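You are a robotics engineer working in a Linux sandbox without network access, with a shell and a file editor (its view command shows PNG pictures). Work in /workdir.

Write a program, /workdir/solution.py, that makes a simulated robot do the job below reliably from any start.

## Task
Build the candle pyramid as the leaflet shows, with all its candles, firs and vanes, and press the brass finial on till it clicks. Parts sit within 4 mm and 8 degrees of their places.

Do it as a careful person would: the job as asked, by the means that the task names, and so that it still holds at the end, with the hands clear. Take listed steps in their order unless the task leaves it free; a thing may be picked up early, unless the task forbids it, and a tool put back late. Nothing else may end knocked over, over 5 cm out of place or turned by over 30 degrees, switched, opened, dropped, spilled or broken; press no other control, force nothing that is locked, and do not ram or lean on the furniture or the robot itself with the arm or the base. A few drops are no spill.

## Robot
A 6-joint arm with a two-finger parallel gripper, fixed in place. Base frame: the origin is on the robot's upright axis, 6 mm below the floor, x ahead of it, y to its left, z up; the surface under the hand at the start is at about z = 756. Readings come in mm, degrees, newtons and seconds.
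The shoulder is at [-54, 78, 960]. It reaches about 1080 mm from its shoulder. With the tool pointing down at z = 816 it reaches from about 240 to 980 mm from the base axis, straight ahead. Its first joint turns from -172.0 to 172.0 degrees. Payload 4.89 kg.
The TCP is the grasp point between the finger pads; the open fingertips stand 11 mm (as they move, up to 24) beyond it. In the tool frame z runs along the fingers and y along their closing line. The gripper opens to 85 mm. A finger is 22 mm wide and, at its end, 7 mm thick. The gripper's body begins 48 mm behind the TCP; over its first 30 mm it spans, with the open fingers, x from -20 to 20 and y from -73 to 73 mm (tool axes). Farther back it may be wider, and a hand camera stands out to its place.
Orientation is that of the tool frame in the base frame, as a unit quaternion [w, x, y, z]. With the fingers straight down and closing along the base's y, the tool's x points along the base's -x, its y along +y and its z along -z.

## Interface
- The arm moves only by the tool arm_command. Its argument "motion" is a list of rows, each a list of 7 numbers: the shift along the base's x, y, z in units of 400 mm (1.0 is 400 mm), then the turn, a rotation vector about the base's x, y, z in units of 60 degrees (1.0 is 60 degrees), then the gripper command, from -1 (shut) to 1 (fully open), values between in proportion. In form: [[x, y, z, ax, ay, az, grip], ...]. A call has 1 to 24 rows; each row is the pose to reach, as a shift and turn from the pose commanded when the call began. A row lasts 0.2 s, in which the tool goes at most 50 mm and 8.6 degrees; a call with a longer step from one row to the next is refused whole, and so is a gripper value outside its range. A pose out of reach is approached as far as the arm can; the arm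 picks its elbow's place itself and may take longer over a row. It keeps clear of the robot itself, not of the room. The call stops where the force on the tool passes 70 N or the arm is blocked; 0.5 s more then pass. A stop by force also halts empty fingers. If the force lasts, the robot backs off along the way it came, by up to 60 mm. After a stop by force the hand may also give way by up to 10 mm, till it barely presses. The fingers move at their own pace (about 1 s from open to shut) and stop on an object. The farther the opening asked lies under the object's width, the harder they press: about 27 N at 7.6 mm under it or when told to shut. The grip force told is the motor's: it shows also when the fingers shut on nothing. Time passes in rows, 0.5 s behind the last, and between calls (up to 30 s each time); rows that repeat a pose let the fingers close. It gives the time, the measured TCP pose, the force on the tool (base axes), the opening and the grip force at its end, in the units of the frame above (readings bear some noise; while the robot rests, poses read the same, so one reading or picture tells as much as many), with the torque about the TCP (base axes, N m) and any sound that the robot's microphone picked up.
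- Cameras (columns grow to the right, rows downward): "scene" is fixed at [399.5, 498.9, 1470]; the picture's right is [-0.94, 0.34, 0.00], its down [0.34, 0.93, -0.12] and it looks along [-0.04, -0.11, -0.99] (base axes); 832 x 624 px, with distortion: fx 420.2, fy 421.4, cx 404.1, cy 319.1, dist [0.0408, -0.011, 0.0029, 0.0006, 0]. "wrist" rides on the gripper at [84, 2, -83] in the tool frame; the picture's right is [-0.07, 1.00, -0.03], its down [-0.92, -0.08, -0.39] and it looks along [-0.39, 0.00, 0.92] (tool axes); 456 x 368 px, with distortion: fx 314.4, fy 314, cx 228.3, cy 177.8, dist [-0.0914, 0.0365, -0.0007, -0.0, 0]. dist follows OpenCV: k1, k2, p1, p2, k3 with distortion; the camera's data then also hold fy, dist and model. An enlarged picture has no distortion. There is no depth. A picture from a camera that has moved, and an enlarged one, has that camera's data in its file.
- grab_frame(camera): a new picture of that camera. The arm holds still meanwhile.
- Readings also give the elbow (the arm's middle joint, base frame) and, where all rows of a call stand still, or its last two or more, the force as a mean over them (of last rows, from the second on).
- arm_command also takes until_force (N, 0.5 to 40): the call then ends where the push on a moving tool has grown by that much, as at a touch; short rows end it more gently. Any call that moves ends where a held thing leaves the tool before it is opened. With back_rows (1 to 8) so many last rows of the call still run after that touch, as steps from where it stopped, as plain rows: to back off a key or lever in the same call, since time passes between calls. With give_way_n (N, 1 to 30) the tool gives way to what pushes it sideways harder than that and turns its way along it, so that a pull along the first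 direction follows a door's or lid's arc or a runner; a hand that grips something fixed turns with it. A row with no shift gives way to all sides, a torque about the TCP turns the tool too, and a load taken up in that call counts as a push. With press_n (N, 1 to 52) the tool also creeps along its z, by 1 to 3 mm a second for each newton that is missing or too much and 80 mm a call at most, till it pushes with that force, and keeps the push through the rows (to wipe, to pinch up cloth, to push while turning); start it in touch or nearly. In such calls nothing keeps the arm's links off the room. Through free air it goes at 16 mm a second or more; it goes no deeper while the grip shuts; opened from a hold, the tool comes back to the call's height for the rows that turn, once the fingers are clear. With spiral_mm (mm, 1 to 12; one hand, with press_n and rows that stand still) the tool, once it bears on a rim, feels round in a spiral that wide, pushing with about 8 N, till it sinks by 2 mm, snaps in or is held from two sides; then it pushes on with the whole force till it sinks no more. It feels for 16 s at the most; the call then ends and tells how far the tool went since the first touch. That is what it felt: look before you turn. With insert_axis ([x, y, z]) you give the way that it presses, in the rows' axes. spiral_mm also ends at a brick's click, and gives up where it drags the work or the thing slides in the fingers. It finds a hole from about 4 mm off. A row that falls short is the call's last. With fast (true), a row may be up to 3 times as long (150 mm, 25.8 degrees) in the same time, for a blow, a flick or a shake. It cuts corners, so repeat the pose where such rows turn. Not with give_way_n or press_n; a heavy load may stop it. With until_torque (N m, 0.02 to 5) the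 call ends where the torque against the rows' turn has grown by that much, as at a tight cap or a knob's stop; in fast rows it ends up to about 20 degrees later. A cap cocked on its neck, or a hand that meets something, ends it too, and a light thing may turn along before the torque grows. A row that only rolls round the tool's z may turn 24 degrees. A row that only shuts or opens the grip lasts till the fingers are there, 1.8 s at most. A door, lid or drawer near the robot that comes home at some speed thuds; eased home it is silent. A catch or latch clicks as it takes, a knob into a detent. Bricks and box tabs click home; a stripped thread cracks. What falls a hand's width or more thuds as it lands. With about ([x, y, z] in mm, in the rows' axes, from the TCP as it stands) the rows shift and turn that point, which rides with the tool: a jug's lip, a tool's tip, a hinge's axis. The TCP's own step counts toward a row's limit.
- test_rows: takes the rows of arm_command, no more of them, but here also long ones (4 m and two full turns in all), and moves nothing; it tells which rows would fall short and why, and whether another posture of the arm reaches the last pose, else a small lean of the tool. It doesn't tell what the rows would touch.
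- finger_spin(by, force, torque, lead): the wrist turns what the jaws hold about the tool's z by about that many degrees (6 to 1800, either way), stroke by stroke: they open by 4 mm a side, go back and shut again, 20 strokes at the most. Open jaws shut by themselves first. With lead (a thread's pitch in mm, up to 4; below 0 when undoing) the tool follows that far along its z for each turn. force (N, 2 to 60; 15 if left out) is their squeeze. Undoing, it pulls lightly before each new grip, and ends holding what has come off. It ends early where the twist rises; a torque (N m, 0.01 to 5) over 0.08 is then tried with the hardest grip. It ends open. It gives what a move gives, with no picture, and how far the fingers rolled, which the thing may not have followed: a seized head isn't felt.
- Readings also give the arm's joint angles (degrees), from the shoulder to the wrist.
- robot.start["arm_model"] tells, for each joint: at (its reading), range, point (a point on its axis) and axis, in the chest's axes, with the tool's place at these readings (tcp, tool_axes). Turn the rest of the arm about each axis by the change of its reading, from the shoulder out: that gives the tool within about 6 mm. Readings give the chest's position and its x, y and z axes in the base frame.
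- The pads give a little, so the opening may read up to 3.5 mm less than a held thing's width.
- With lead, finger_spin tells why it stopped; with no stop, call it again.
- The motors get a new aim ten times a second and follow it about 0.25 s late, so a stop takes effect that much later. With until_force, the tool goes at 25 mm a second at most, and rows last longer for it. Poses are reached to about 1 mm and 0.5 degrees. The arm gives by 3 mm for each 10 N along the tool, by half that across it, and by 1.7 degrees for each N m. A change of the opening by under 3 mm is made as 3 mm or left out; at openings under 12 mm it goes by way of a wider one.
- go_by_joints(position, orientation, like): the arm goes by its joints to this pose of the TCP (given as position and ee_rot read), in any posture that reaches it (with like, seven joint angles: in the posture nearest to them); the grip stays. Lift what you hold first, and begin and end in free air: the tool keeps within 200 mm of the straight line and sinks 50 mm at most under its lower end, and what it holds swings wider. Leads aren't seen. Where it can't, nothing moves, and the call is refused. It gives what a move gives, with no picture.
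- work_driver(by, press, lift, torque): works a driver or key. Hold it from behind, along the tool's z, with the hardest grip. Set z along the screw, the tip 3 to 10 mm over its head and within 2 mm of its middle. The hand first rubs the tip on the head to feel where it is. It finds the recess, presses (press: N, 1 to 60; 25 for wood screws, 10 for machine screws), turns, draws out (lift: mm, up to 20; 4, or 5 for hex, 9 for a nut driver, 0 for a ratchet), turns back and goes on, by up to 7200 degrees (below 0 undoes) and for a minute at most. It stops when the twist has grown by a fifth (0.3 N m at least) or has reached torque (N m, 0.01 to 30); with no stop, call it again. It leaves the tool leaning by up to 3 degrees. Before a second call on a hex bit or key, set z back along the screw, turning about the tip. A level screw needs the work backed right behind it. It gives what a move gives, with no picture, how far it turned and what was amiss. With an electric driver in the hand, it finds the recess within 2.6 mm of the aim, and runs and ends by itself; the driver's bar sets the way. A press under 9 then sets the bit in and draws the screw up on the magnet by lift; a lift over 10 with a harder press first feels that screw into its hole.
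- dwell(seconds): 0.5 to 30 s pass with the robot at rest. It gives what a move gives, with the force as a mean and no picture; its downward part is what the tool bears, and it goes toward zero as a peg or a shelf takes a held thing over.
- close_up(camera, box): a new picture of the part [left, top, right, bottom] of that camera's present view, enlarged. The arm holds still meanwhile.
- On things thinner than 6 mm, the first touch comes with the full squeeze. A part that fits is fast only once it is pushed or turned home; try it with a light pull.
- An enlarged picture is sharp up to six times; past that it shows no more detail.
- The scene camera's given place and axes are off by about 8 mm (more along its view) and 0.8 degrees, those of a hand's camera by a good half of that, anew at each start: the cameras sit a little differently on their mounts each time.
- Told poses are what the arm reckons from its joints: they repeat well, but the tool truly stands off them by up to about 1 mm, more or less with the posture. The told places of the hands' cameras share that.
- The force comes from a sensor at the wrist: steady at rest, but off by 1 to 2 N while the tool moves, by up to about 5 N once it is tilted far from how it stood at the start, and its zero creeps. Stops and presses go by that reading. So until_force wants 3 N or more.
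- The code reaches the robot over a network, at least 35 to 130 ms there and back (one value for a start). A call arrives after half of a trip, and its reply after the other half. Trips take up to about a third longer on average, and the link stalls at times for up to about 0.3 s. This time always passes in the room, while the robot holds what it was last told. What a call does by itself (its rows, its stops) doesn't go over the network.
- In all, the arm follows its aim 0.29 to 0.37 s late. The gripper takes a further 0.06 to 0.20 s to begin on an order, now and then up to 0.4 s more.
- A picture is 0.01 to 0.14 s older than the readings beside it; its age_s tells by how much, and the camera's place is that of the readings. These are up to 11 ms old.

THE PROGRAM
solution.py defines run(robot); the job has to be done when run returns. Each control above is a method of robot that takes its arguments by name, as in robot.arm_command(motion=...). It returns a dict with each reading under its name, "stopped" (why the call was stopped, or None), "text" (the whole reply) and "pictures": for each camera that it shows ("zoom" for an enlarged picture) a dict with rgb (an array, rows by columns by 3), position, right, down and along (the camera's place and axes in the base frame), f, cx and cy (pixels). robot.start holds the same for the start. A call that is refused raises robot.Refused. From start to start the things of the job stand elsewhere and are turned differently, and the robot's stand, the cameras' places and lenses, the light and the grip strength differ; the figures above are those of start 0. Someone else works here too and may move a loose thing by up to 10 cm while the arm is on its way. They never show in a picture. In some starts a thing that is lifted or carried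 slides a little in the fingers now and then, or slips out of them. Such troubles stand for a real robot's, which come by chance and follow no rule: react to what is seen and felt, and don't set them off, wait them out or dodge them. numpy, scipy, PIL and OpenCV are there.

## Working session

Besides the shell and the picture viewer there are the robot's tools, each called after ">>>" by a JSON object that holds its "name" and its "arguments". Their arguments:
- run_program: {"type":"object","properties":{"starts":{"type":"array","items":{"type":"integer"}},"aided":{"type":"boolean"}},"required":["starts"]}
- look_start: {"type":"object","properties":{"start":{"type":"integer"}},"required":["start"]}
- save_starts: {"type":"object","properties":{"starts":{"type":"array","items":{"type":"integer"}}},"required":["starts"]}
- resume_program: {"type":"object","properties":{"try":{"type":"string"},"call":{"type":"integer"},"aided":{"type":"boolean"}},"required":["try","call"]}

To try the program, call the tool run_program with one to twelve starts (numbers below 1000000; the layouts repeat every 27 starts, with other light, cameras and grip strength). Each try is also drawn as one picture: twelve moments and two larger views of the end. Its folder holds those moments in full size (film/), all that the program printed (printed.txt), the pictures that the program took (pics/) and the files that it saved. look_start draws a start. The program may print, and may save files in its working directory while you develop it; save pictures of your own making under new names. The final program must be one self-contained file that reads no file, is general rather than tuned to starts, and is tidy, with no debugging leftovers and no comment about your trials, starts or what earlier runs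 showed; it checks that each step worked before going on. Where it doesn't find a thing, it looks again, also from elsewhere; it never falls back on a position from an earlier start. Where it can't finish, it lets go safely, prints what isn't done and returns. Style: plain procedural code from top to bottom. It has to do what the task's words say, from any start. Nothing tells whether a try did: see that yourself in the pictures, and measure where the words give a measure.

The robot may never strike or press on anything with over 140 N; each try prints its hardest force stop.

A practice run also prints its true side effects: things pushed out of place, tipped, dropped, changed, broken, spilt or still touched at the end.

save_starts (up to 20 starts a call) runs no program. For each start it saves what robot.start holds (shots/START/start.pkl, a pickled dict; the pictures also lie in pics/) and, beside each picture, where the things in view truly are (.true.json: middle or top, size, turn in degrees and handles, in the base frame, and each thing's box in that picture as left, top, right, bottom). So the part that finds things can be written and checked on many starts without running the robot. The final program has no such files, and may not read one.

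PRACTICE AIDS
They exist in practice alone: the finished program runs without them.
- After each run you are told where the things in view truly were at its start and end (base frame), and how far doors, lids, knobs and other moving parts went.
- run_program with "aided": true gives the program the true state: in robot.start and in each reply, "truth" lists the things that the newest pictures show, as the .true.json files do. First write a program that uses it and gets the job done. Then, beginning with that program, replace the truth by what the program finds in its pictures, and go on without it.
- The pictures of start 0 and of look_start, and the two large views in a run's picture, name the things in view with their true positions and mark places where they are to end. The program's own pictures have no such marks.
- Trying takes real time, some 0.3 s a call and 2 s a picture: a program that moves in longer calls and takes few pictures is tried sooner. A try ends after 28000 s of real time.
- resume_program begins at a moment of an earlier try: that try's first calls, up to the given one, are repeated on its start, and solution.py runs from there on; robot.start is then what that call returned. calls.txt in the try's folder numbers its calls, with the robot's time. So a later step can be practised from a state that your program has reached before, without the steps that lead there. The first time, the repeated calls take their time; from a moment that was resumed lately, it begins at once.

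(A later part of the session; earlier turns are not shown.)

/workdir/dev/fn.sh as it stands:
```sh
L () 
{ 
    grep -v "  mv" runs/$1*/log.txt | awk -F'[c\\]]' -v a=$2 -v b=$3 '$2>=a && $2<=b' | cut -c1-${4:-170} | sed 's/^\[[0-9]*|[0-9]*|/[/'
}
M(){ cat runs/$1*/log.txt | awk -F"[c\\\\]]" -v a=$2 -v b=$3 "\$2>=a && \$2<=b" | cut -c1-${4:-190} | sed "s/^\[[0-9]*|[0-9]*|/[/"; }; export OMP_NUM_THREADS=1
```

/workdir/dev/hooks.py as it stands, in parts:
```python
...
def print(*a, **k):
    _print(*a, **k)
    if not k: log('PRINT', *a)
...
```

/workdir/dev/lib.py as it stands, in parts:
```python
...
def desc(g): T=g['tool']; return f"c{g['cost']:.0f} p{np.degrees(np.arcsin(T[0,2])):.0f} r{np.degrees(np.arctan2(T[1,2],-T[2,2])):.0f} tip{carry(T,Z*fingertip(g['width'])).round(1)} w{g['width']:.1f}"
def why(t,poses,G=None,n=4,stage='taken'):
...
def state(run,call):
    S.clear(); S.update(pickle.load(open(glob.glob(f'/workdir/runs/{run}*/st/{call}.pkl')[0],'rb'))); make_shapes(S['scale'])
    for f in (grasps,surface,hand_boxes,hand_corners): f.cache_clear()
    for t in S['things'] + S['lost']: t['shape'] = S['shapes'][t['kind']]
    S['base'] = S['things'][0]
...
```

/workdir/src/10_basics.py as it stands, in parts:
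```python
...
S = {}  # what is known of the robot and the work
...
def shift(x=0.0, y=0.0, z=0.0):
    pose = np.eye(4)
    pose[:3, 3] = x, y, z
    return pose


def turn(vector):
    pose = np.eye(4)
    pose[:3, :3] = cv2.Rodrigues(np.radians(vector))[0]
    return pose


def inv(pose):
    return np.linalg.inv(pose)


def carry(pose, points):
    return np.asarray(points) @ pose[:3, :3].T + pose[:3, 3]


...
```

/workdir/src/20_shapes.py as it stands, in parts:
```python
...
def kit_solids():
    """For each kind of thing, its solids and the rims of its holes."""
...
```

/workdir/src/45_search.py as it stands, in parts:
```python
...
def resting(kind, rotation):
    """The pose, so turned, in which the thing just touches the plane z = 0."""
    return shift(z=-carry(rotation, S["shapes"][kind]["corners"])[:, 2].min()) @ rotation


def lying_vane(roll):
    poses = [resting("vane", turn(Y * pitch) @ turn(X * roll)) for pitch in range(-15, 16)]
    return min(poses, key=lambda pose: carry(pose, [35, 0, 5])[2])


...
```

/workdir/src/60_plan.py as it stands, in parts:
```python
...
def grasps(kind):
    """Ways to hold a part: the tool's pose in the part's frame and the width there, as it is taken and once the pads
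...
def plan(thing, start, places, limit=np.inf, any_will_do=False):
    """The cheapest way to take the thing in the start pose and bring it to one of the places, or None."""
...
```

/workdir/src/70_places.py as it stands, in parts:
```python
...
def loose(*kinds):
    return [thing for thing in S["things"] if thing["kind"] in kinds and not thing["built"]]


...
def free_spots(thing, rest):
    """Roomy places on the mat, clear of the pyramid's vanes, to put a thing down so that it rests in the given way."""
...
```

```bash
cd /workdir && . dev/fn.sh; cat > /tmp/a.py <<'E'
exec(open('/workdir/dev/lib.py').read())
state('025_start188119',761)
v=min(loose('vane'),key=lambda t:t['pose'][2,2]); print(inv(S['ground'])@v['pose'], np.degrees(np.arctan2(v["pose"][2, 1], v["pose"][2, 2])))
sol=kit_solids()['vane'][0]; H=[ConvexHull(s.reshape(-1,3)) for s in sol]
from scipy.spatial import Delaunay
C=[];V=[]
for s in sol:
    P=s.reshape(-1,3); D=Delaunay(P); T=P[D.simplices]; w=abs(np.linalg.det(T[:,1:]-T[:,:1]))/6; C.append((T.mean(1)*w[:,None]).sum(0)/w.sum()); V.append(w.sum())
com=np.array(V)@np.array(C)/sum(V); print(V,com)
out=[]
for r in range(-270,91,10):
    P=[resting("vane", turn(Y * p) @ turn(X * r)) for p in np.arange(-15, 16,.5)]
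    out.append((r,round(float(min(carry(p,com*S['scale'])[2] for p in P)),1)))
print(out)
G=[g for g in grasps('vane') if g['taken']['width']<6.2 and g['held']['width']<6.2]
print(len(G)); print(sorted({desc(dict(g['taken'],cost=g['cost'])) for g in G[::2] if 110<np.degrees(np.arctan2(g['taken']['tool'][1,2],-g['taken']['tool'][2,2]))<165}))
why(v,v['pose'][None],[g for g in G if 125<np.degrees(np.arctan2(g['taken']['tool'][1,2],-g['taken']['tool'][2,2]))<155])
for r in (-90,-100,-110,-120):
    for rise in (0,4,9,14):
        p=plan(v,v['pose'],[shift(z=rise)@s for s in free_spots(v,lying_vane(r))]); print(r,rise,p and (p['cost'],desc(dict(tool=p['taken'],width=p['widths'][1],cost=0))))
E
python3 /tmp/a.py
```

```text
[[   0.88   -0.46   -0.1  -143.64]
 [  -0.47   -0.86   -0.19  -54.71]
 [  -0.      0.21   -0.98   11.28]
 [   0.      0.      0.      1.  ]] 167.6850688745074
[np.float64(4082.7999999999984), np.float64(374.3999999999998), np.float64(4078.8399999999997)] [35.35 -0.    4.55]
[(-270, 10.9), (-260, 10.6), (-250, 10.1), (-240, 9.3), (-230, 8.0), (-220, 7.4), (-210, 6.8), (-200, 6.5), (-190, 6.6), (-180, 7.5), (-170, 9.2), (-160, 10.7), (-150, 11.7), (-140, 12.4), (-130, 12.8), (-120, 12.8), (-110, 12.5), (-100, 11.9), (-90, 10.9), (-80, 10.5), (-70, 10.2), (-60, 10.2), (-50, 10.0), (-40, 9.4), (-30, 9.0), (-20, 9.9), (-10, 11.2), (0, 12.3), (10, 13.5), (20, 14.3), (30, 15.0), (40, 14.9), (50, 14.5), (60, 13.6), (70, 12.5), (80, 11.8), (90, 10.9)]
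366
['c10 p-0 r150 tip[ 0.   7.2 -6.2] w5.7', 'c10 p-0 r160 tip[ 0.   7.  -4.9] w5.7', 'c11 p-0 r120 tip[  0.    5.2 -10.6] w5.7', 'c11 p-0 r125 tip[  0.    5.5 -10.1] w5.7', 'c11 p-0 r130 tip[ 0.   5.8 -9.6] w5.7', 'c11 p-0 r135 tip[ 0.   6.  -9.1] w5.7', 'c11 p-0 r140 tip[ 0.   6.2 -8.6] w5.7', 'c11 p-0 r150 tip[ 0.   6.4 -7.5] w5.7', 'c11 p-0 r160 tip[ 0.   6.5 -6.4] w5.7', 'c11 p-0 r160 tip[-0.   0.4 -5.5] w5.7', 'c12 p-0 r120 tip[  0.    4.  -11.2] w5.7', 'c12 p-0 r125 tip[  0.    4.4 -10.9] w5.7', 'c12 p-0 r130 tip[  0.    4.8 -10.5] w5.7', 'c12 p-0 r135 tip[  0.    5.1 -10. ] w5.7', 'c12 p-0 r140 tip[ 0.   5.4 -9.6] w5.7', 'c12 p-0 r150 tip[ 0.   5.8 -8.6] w5.7', 'c13 p-0 r160 tip[ 0.   6.  -7.6] w5.7', 'c13 p-0 r160 tip[-0.   0.  -6.7] w5.7', 'c14 p-0 r125 tip[  0.    3.4 -11.6] w5.7', 'c14 p-0 r130 tip[  0.    3.9 -11.2] w5.7', 'c14 p-0 r135 tip[  0.    4.2 -10.9] w5.7', 'c14 p-0 r140 tip[  0.    4.6 -10.5] w5.7', 'c15 p-0 r120 tip[  0.    3.  -11.8] w5.7', 'c15 p-0 r150 tip[ 0.   5.2 -9.7] w5.7', 'c15 p-0 r160 tip[ 0.   5.6 -8.7] w5.7', 'c17 p-0 r150 tip[-0.  -0.8 -8. ] w5.7', 'c18 p-0 r160 tip[-0.  -0.5 -8.1] w5.7', 'c19 p-0 r150 tip[  0.    4.4 -11. ] w5.7', 'c20 p-0 r125 tip[  0.    2.2 -12.4] w5.7', 'c20 p-0 r130 tip[  0.    2.7 -12.2] w5.7', 'c20 p-0 r135 tip[  0.    3.2 -12. ] w5.7', 'c20 p-0 r140 tip[  0.    3.6 -11.7] w5.7', 'c20 p-0 r160 tip[  0.    5.1 -10.1] w5.7', 'c21 p-0 r120 tip[  0.    1.7 -12.6] w5.7', 'c36 p-0 r140 tip[-0.  -1.9 -9. ] w5.7', 'c36 p-0 r150 tip[ 0.  -1.5 -9.3] w5.7', 'c37 p-0 r140 tip[  0.    2.7 -12.8] w5.7', 'c38 p-0 r150 tip[  0.    3.7 -12.3] w5.7', 'c41 p-0 r130 tip[  0.    1.6 -13.2] w5.7', 'c41 p-0 r135 tip[  0.    2.1 -13. ] w5.7']
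 reachable 19
  ground 15.1 gap 0.0 room 0.0 arm 0 c46 p-0 r135 tip[  0.    2.1 -13. ] w5.7 lean 57
  ground 14.3 gap 0.0 room 0.0 arm 0 c25 p-0 r135 tip[  0.    3.2 -12. ] w5.7 lean 57
  ground 13.5 gap 0.0 room 0.0 arm 0 c19 p-0 r135 tip[  0.    4.2 -10.9] w5.7 lean 57
  ground 12.8 gap 0.0 room 0.0 arm 0 c17 p-0 r135 tip[  0.    5.1 -10. ] w5.7 lean 57
-90 0 None
-90 4 None
-90 9 None
-90 14 None
-100 0 None
-100 4 None
-100 9 None
-100 14 (np.float64(103.08752857768972), 'c0 p26 r146 tip[-1.5  5.2 -9.3] w8.2')
-110 0 None
-110 4 (np.float64(92.81495091506275), 'c0 p26 r146 tip[-1.6  6.4 -6.7] w10.9')
-110 9 (np.float64(71.31271819136339), 'c0 p14 r159 tip[ 0.4  0.4 -5.6] w7.0')
-110 14 (np.float64(71.31271819136339), 'c0 p14 r159 tip[ 0.4  0.4 -5.6] w7.0')
-120 0 (np.float64(67.56193049257635), 'c0 p14 r159 tip[ 0.4  0.4 -5.6] w7.0')
-120 4 (np.float64(60.04443528231935), 'c0 p-0 r170 tip[-0.   0.  -6.7] w5.7')
-120 9 (np.float64(46.220044427037166), 'c0 p-0 r170 tip[ 0.   5.9 -7.7] w5.7')
-120 14 (np.float64(37.59134775705707), 'c0 p-0 r170 tip[ 0.   6.6 -3.8] w5.7')
```

```bash
cd /workdir && . dev/fn.sh; python3 dev/v.py 025_start188119 3 456 117 118 119:0 120:0 121:0r; M 025_start188119 744 756
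```

```text
[c744] #118 fit vane 1 d[-0.11 -0.1  -0.02] r[ 0.  -0.1  0.2] s0.67 m0.63 n51 tilt16.8 z19.3
[c745]   mv {'until_force': 6} [271.9 522.1 815.8] e [ 0.   0.3 -0.4] F [-0.1  0.3  0.4] T [-0.01, 0.0, -0.01] w 40.1  
[c746]   mv {'until_force': 5} [275.5 520.7 800.3] e [ 0.3 -0.4 -0.3] F [-0.5  0.4  0.2] T [-0.04, -0.05, 0.01] w 40.1  
[c749]   mv {'until_force': 8} [275.5 520.8 822.9] e [ 0.2 -0.1  0.4] F [-0.3  0.3 -0.2] T [-0.04, -0.03, -0.03] w 33.1  
[c750] #119 hold d[-0.01 -0.   -0.09] r[0.  0.  0.1] s0.69 g-0.13 | slid d[-0.01 -0.   -0.09] r[0.  0.  0.1] s0.69 g-0.13 
[c753] #120 hold d[-0.12  0.28  0.08] r[-0.3  0.  -0.1] s0.73 g0.05 | slid d[-0.23  0.19  0.22] r[-0.3 -0.2 -0.1] s0.74 g0.06 
[c754]   mv {'until_force': 5} [379.9 508.9 795.3] e [-0.  -0.  -0.6] F [0.4 0.5 0.2] T [-0.03, 0.04, -0.01] w 33.1  
[c755]   mv {'until_force': 3} [380.  509.  792.3] e [0.1 0.1 0.4] F [0.4 0.7 0.2] T [-0.06, 0.05, 0.0] w 33.1  
```

View /workdir/dev/a.png

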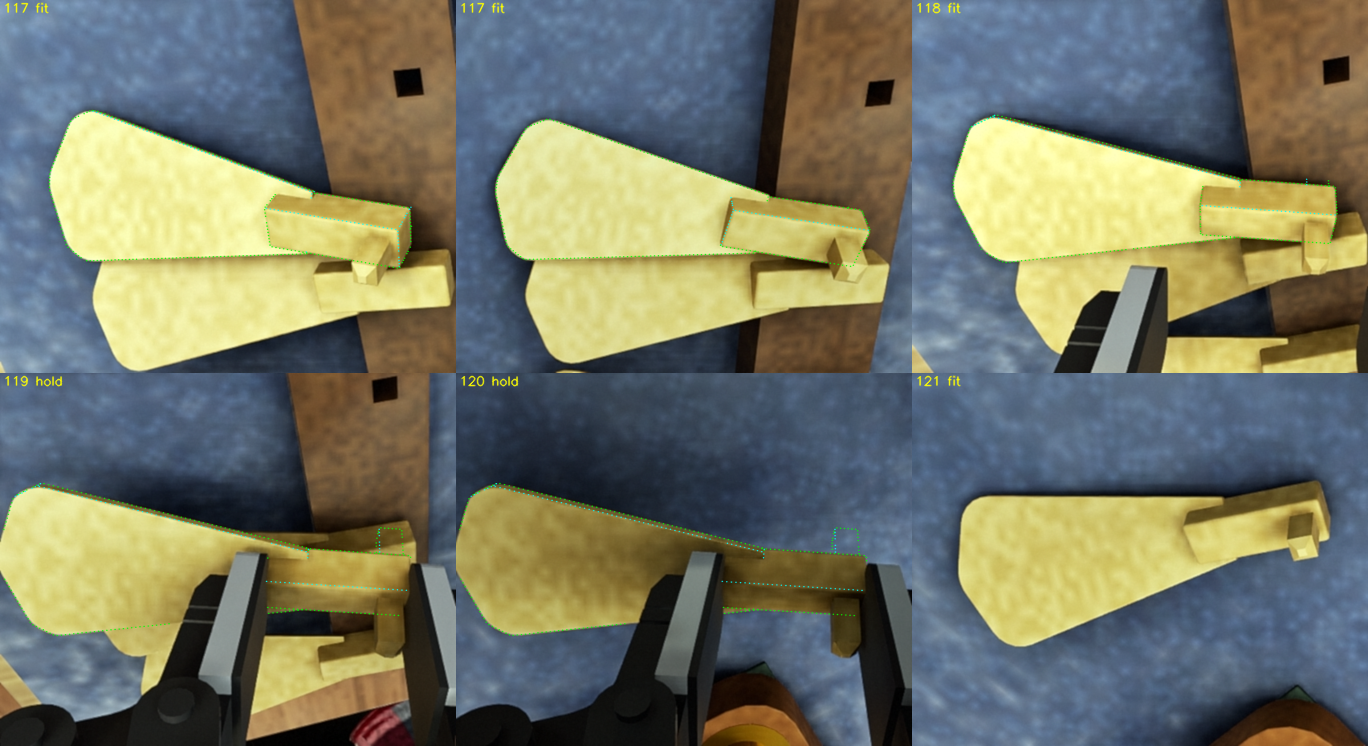

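```bash
cd /workdir && wc -l src/*.py && cat src/60_plan.py src/70_places.py
```

```text
   146 src/10_basics.py
   194 src/20_shapes.py
   117 src/30_robot.py
   106 src/35_clear.py
   155 src/40_fit.py
   210 src/45_search.py
   115 src/50_survey.py
   153 src/60_plan.py
   126 src/70_places.py
    70 src/72_push.py
   244 src/75_look.py
   391 src/80_steps.py
  2027 total
# ---------------------------------------------------------------- planning grasps

# Where each part may be held: x and z in its own frame, how far the closing line is rolled from its y about its x,
# and how far it is then swung about its z.
HOLDS = {"candle": [(0, 54, 0, 0)], "turntable": [(0, 22, 0, swing) for swing in range(0, 120, 15)],
         "fir": [(0, 13, 0, 0)], "shaft": [(0, 98, 0, 0), (0, 60, 0, 0)], "pillar": [(0, 85, 0, 0), (0, 107, 0, 0)],
         "crossbar": [(x, 6, 0, 0) for x in (0, 25, -25, 50, -50, 70, -70)],
         "hub": [(0, 8, 0, swing) for swing in range(0, 60, 15)],
         "vane": [(6.5, 5, 0, 0), (6.5, 5, 180, 0), (16, 5, 90, 0), (16, 5, 270, 0), (0, -7, 180, 90), (13, 5, 0, 90)],
         "finial": [(0, 15, 0, 0), (0, 15, 90, 0)]}
SKEWS = {"vane": (0, 15, -15, 30, -30), "crossbar": (0, 7, -7, 14, -14)}  # how far the pads may stand askew on flat sides
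PITCHES = [45, -45, 55, -55, *range(-120, 121, 10)]  # how the hand may lean about the closing line
DEPTHS = (-6, -4.5, -3, -1.5, 0, 1.2, 2.5, 4, 5.5, 10, 18)  # how far the fingertips may go past the hold
PLAY = 6.5  # how much wider than a part the fingers open


def pinch(points, aside, depth):
    """Where along y pads close on the points when their tips go this deep, and a cost for how poorly they hold."""
    caught = points[(abs(points[:, 0] - aside) < 11) & (points[:, 2] < depth) & (points[:, 2] > depth - 37.5)]
    low, high = caught[:, 1].min(initial=99), caught[:, 1].max(initial=-99)
    if not 5 < high - low < 75:
        return low, high, np.inf
    patches = [caught[abs(caught[:, 1] - side) < 0.04] for side in (low, high)]
    length = max(norm(np.ptp(patch, axis=0)) for patch in patches)
    bites = np.array([depth - patch[:, 2].min() for patch in patches])
    return low, high, 50 / length + (16 / (bites + 0.5)).sum() if length > 1.8 and bites.max() > 1.2 else np.inf


@functools.cache
def grasps(kind):
    """Ways to hold a part: the tool's pose in the part's frame and the width there, as it is taken and once the pads
    have set it square, and a cost."""
    shape, found = S["shapes"][kind], []
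    points = np.vstack([shape["points"], surface(kind)])
    for (x, z, roll, swing), skew, pitch in itertools.product(HOLDS[kind], SKEWS.get(kind, [0]), PITCHES):
        endwise = kind == "finial" and roll > 0 or kind == "vane" and swing > 0 and z > 0
        any_way = kind in ROUND or z < 0 or endwise
        steepest = 120 if any_way else 45 if kind == "crossbar" else 30
        if abs(pitch) > steepest or abs(skew) > (0 if endwise else 15 if roll % 180 else 30):
            continue
        frame, square = (shift(x * S["scale"], 0, z * S["scale"]) @ turn(Z * swing) @ turn(X * (roll + extra))
                         @ turn(Y * (180 + pitch)) for extra in (skew, 0))
        local = carry(inv(frame), points)
        for aside, depth in itertools.product((0, 6, -6) if any_way else [0], DEPTHS):
            low, high, cost = pinch(local, aside, depth)
            on_ends = 34.3 < (high - low) / S["scale"] < 36.3
            if cost == np.inf or (not on_ends if endwise else kind == "vane" and (depth < -3 or high - low > 30)):
                continue
            taken = held = {"tool": frame @ shift(aside, (low + high) / 2, depth - fingertip(high - low)), "width": high - low}
            if skew:
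                low, high, _ = pinch(carry(inv(square), points), aside, max(depth, -3))
                held = {"tool": square @ shift(aside, (low + high) / 2, depth - fingertip(high - low)), "width": high - low}
            if gap(taken["tool"], taken["width"] + PLAY, shape["skin"]) > (0.5 if roll or endwise else 2):
                cost += 0.3 * abs(aside) + 0.25 * abs(x) + 0.03 * max(0, pitch) + 25 * endwise
                cost += (0.3 if kind == "vane" and not roll else 0.8) * abs(skew)
                for flip in (0, 180) if kind == "vane" else [0]:
                    found.append({"taken": dict(taken, tool=taken["tool"] @ turn(Z * flip)), "cost": cost + flip / 36,
                                  "held": dict(held, tool=held["tool"] @ turn(Z * flip))})
    return found


def alike(kind):
    """The turns of a part that leave it looking the same."""
    turns = np.array([turn(Z * spin) for spin in range(0, 360, 15 if kind in ROUND else PERIOD.get(kind, 360))])
    if kind in ("pillar", "crossbar"):
        return np.vstack([turns, turns @ turn_about(S["shapes"][kind]["middle"], X * 180)])
    return turns


def strain(tools):
    """A cost for each tool pose from its lean and from the arm's posture; infinite where the arm can't take it."""
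    lean, (joints, stretch, _, _) = angle_between(tools[:, :3, 2], -Z), posture(tools)
    cost = (0.2 * lean + 0.002 * lean ** 2 + 0.004 * abs(joints[:, 5]) + 0.3 * np.maximum(0, joints[:, 2] - 140)
            + 0.1 * np.maximum(0, 25 - stretch))
    allowed = (lean < (64 if S["held"] else 58)) & (abs(joints[:, 5]) < 168)
    return np.where(allowed & reachable(tools, 3) & reachable(shift(z=20) @ tools, 3), cost, np.inf)


def crowding(tool, width, points, limit):
    """A cost for how closely the hand passes other things at a grasp and on its way there.

    After setbacks it may pass more closely.
    """
    corners = carry(tool, np.vstack([hand_corners(round(width)), hand_corners(round(width + PLAY))]))
    tight = over_ground(corners).min()
    if tight < 1:
        return np.inf
    points = points[points[:, 2] > corners[:, 2].min() - 2.5]
    beside, room = points[points[:, 2] > corners[:, 2].min()], 10.0
    tight = min(tight, gap(tool, width, points, 2.5), gap(tool, width + PLAY, points, 2.5))
    for rise in (0, 12, 28, 50, 80, 120):
        pose = drawn_in(shift(*way_out(tool) * rise) @ tool, 5) if rise > 30 else shift(*way_out(tool) * rise) @ tool
        room = gap(pose, width + PLAY, beside, room)
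        cost = 4 * (2.5 - tight) + 0.17 * (10 - room) ** 2
        if min(tight / 0.9, room / 1.3) < 2 / (2 + S["setbacks"]) or cost > limit:
            return np.inf
    return cost if arm_gap(tool, beside) > 15 else np.inf


def best_pose(poses, grasp, points, limit=np.inf):
    """The cost and the index of that pose of a part in which this grasp is easiest."""
    tools, best = poses @ grasp["tool"], (np.inf, None)
    costs = strain(tools) + S["dice"].random(len(tools)) * min(3 * S["setbacks"], 8)
    for k in np.argsort(costs):
        if costs[k] < limit:
            total = costs[k] + crowding(tools[k], grasp["width"], points, limit - costs[k])
            if total < limit:
                best, limit = (total, k), total - 0.3
    return best


def near_obstacles(thing, poses):
    points = obstacles(thing)
    distance = cKDTree(poses[:, :2, 3]).query(points[:, :2])[0]
    return points[distance < thing["shape"]["radius"] + 70 + 2 * np.maximum(0, points[:, 2] - poses[:, 2, 3].min())]


def can_be_taken(thing):
    poses = thing["pose"] @ alike(thing["kind"])
    points = near_obstacles(thing, poses)
    return any(best_pose(poses, grasp["taken"], points)[0] < np.inf for grasp in grasps(thing["kind"]))


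def least_strain(poses, options, stage):
    """For each of the grasps, its least strain over the poses of a part."""
    tools = np.reshape([grasp[stage]["tool"] for grasp in options], (-1, 1, 4, 4))
    return strain((poses @ tools).reshape(-1, 4, 4)).reshape(-1, len(poses)).min(1)


def plan(thing, start, places, limit=np.inf, any_will_do=False):
    """The cheapest way to take the thing in the start pose and bring it to one of the places, or None."""
    if not len(places):
        return None
    turns, options = alike(thing["kind"]), [grasp for grasp in grasps(thing["kind"]) if grasp["cost"] < limit]
    starts, ends = start @ turns, np.vstack([place @ turns for place in places])
    here, there, best = near_obstacles(thing, starts), near_obstacles(thing, ends), None
    before = least_strain(starts, options, "taken")
    after = least_strain(ends, options, "held") + [grasp["cost"] for grasp in options]
    for k in np.argsort(before + after):
        if before[k] + after[k] >= limit:
            break
        grasp = options[k]
        taking, first = best_pose(starts, grasp["taken"], here, limit - after[k])
        if first is not None:
            putting, last = best_pose(ends, grasp["held"], there, limit - grasp["cost"] - taking)
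            if last is not None:
                best = {"taken": turns[first] @ grasp["taken"]["tool"], "held": turns[first] @ grasp["held"]["tool"],
                        "widths": (grasp["held"]["width"], grasp["taken"]["width"]), "place": last // len(turns),
                        "cost": grasp["cost"] + taking + putting}
                limit = 0 if any_will_do else best["cost"] - 1
    return best


# ---------------------------------------------------------------- where the parts go

# For each part: the part that carries it, its seats on that part and how deep it goes on or in.
SEATS = {"candle": ("base", [shift(*cup) for cup in CUPS], 14),
         "turntable": ("base", [shift(z=3)], 12),
         "fir": ("turntable", [seat @ shift(z=-7) for seat in FIR_SEATS], 7),
         "shaft": ("turntable", [shift(z=15.8)], 18),
         "pillar": ("base", [shift(*post, -15) for post in POSTS], 15),
         "crossbar": ("base", [shift(z=100)], 62),
         "hub": ("shaft", [shift(z=115)], 28),
         "vane": ("hub", VANE_SEATS, 10),
         "finial": ("shaft", [shift(z=131)], 12)}
ROTOR_ROOM = 185  # from this far off the pyramid's axis the hand gets down past the vanes


def built(*kinds):
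    return [thing for thing in S["things"] if thing["kind"] in kinds and thing["built"]]


def loose(*kinds):
    return [thing for thing in S["things"] if thing["kind"] in kinds and not thing["built"]]


def true_seat(kind, number):
    """A seat's pose, leaning as the part that carries it does."""
    carrier, seats, _ = SEATS[kind]
    return built(carrier)[0]["pose"] @ shift(*seats[number][:3, 3] * (S["scale"] - 1)) @ seats[number]


def seat_pose(kind, number):
    """The upright pose to which a part is brought."""
    pose = level(true_seat(kind, number))
    if kind != "vane":
        pose[:3, :3] = S["base"]["pose"][:3, :3]
    if kind == "crossbar":
        left, right = sorted((top_of(pillar) for pillar in built("pillar")), key=lambda top: top @ pose[:3, 0])
        pose = shift(*true_seat("hub", 0)[:2, 3], pose[2, 3]) @ turn(Z * bearing(right - left))
    if kind in ("hub", "finial"):
        pose[:2, 3] = top_of(built("shaft")[0])[:2]
    return pose


def top_of(thing):
    """The upper end of a round part's axis."""
    return max(carry(thing["pose"], [0 * Z, 2 * thing["shape"]["middle"]]), key=lambda end: end[2])


def free_seats(kind):
    return [number for number in range(STEPS[kind]) if all(thing["seat"] != number for thing in built(kind))]


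def free_spots(thing, rest):
    """Roomy places on the mat, clear of the pyramid's vanes, to put a thing down so that it rests in the given way."""
    tree = cKDTree(obstacles(thing)[:, :2])
    rest = shift(*-carry(rest, thing["shape"]["middle"])[:2]) @ rest
    outline = thing["shape"]["skin"][::len(thing["shape"]["skin"]) // 30]
    places = np.array([S["ground"] @ shift(u, v) for u in range(-300, 301, 15) for v in range(-135, 136, 15)])
    in_reach = reachable([shift(*place[:3, 3] + 30 * Z) @ pointing_down(facing(place[:3, 3])) for place in places], 50)
    upright, spots = thing["kind"] in ROUND and rest[2, 2] > 0.99, []
    for yaw in [0] if upright else range(0, 360, 30):
        poses = places @ turn(Z * yaw) @ rest
        room = np.array([tree.query(carry(pose, outline)[:, :2])[0].min() for pose in poses]) * in_reach
        if thing["kind"] == "finial":
            room *= norm(places[:, :2, 3] - S["base"]["pose"][:2, 3]) > ROTOR_ROOM + 10
        for _ in range(6 if upright else 2):
            if room.max() > 12:
                spots.append(poses[room.argmax()])
                room *= norm(places[:, :2, 3] - places[room.argmax(), :2, 3]) > 50
    return spots


def plan_to_spot(thing, spots):
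    """A plan to put the thing down on one of the spots, if need be from a little above it; or None."""
    for rise in (0, 4, 9):
        found = plan(thing, thing["pose"], [shift(z=rise) @ spot for spot in spots])
        if found:
            return dict(found, spot=shift(z=rise) @ spots[found["place"]])
    return None


def must_stand_first(thing):
    """Whether the part has to be stood up on the mat first, since the hand can't lean far enough at its seat."""
    upright = thing["pose"][2, 2]
    return {"fir": upright < 0.3, "finial": upright < 0.95 or bool(free_seats("vane"))}.get(thing["kind"], False)


def plan_relay(thing, goals, limit):
    """A plan to put the thing where it can be taken anew and brought to one of the goals at that cost; or None."""
    kind = thing["kind"]
    tilt = 0 if kind == "fir" and not must_stand_first(thing) else LYING.get(kind, 0)
    rest = lying_vane(VANE_ROLL) if kind == "vane" else resting(kind, turn(Y * tilt))
    return plan_to_spot(thing, [spot for spot in free_spots(thing, rest) if plan(thing, spot, goals, limit - 4, True)])


def plan_roll(vane):
    """A plan to lay a vane on a free spot, rolled as far as can be toward the way it usually lies; or None."""
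    off = wrap(np.degrees(np.arctan2(vane["pose"][2, 1], vane["pose"][2, 2])) - VANE_ROLL + 20) - 20
    for share in (0.2, 0.4, 0.7, 1):
        found = plan_to_spot(vane, free_spots(vane, lying_vane(VANE_ROLL + off * share)))
        if found:
            return found
    return None


def plan_part(thing):
    """A plan that brings the part to a free seat, else to a spot on the way; None if it can't be taken."""
    if not can_be_taken(thing):
        return None
    kind, free = thing["kind"], free_seats(thing["kind"])
    balancing = [number for number in free if kind == "vane" and number ^ 1 not in free]
    easy, hard = (30, 45) if kind == "crossbar" else (50, 140)
    found = plan(thing, thing["pose"], [seat_pose(kind, number) for number in balancing], easy)
    if found:
        return dict(found, seat=balancing[found["place"]])
    standing_up = must_stand_first(thing)
    goals = free_spots(thing, np.eye(4)) if standing_up else [seat_pose(kind, number) for number in free]
    for limit in (easy + 3 * S["setbacks"], hard):
        found = plan(thing, thing["pose"], goals, limit)
        if found:
            return dict(found, spot=goals[found["place"]]) if standing_up else dict(found, seat=free[found["place"]])
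        found = plan_relay(thing, goals, limit) if limit == hard or not thing.get("laid") else None
        if found:
            return found
    return plan_roll(thing) if kind == "vane" else None
```

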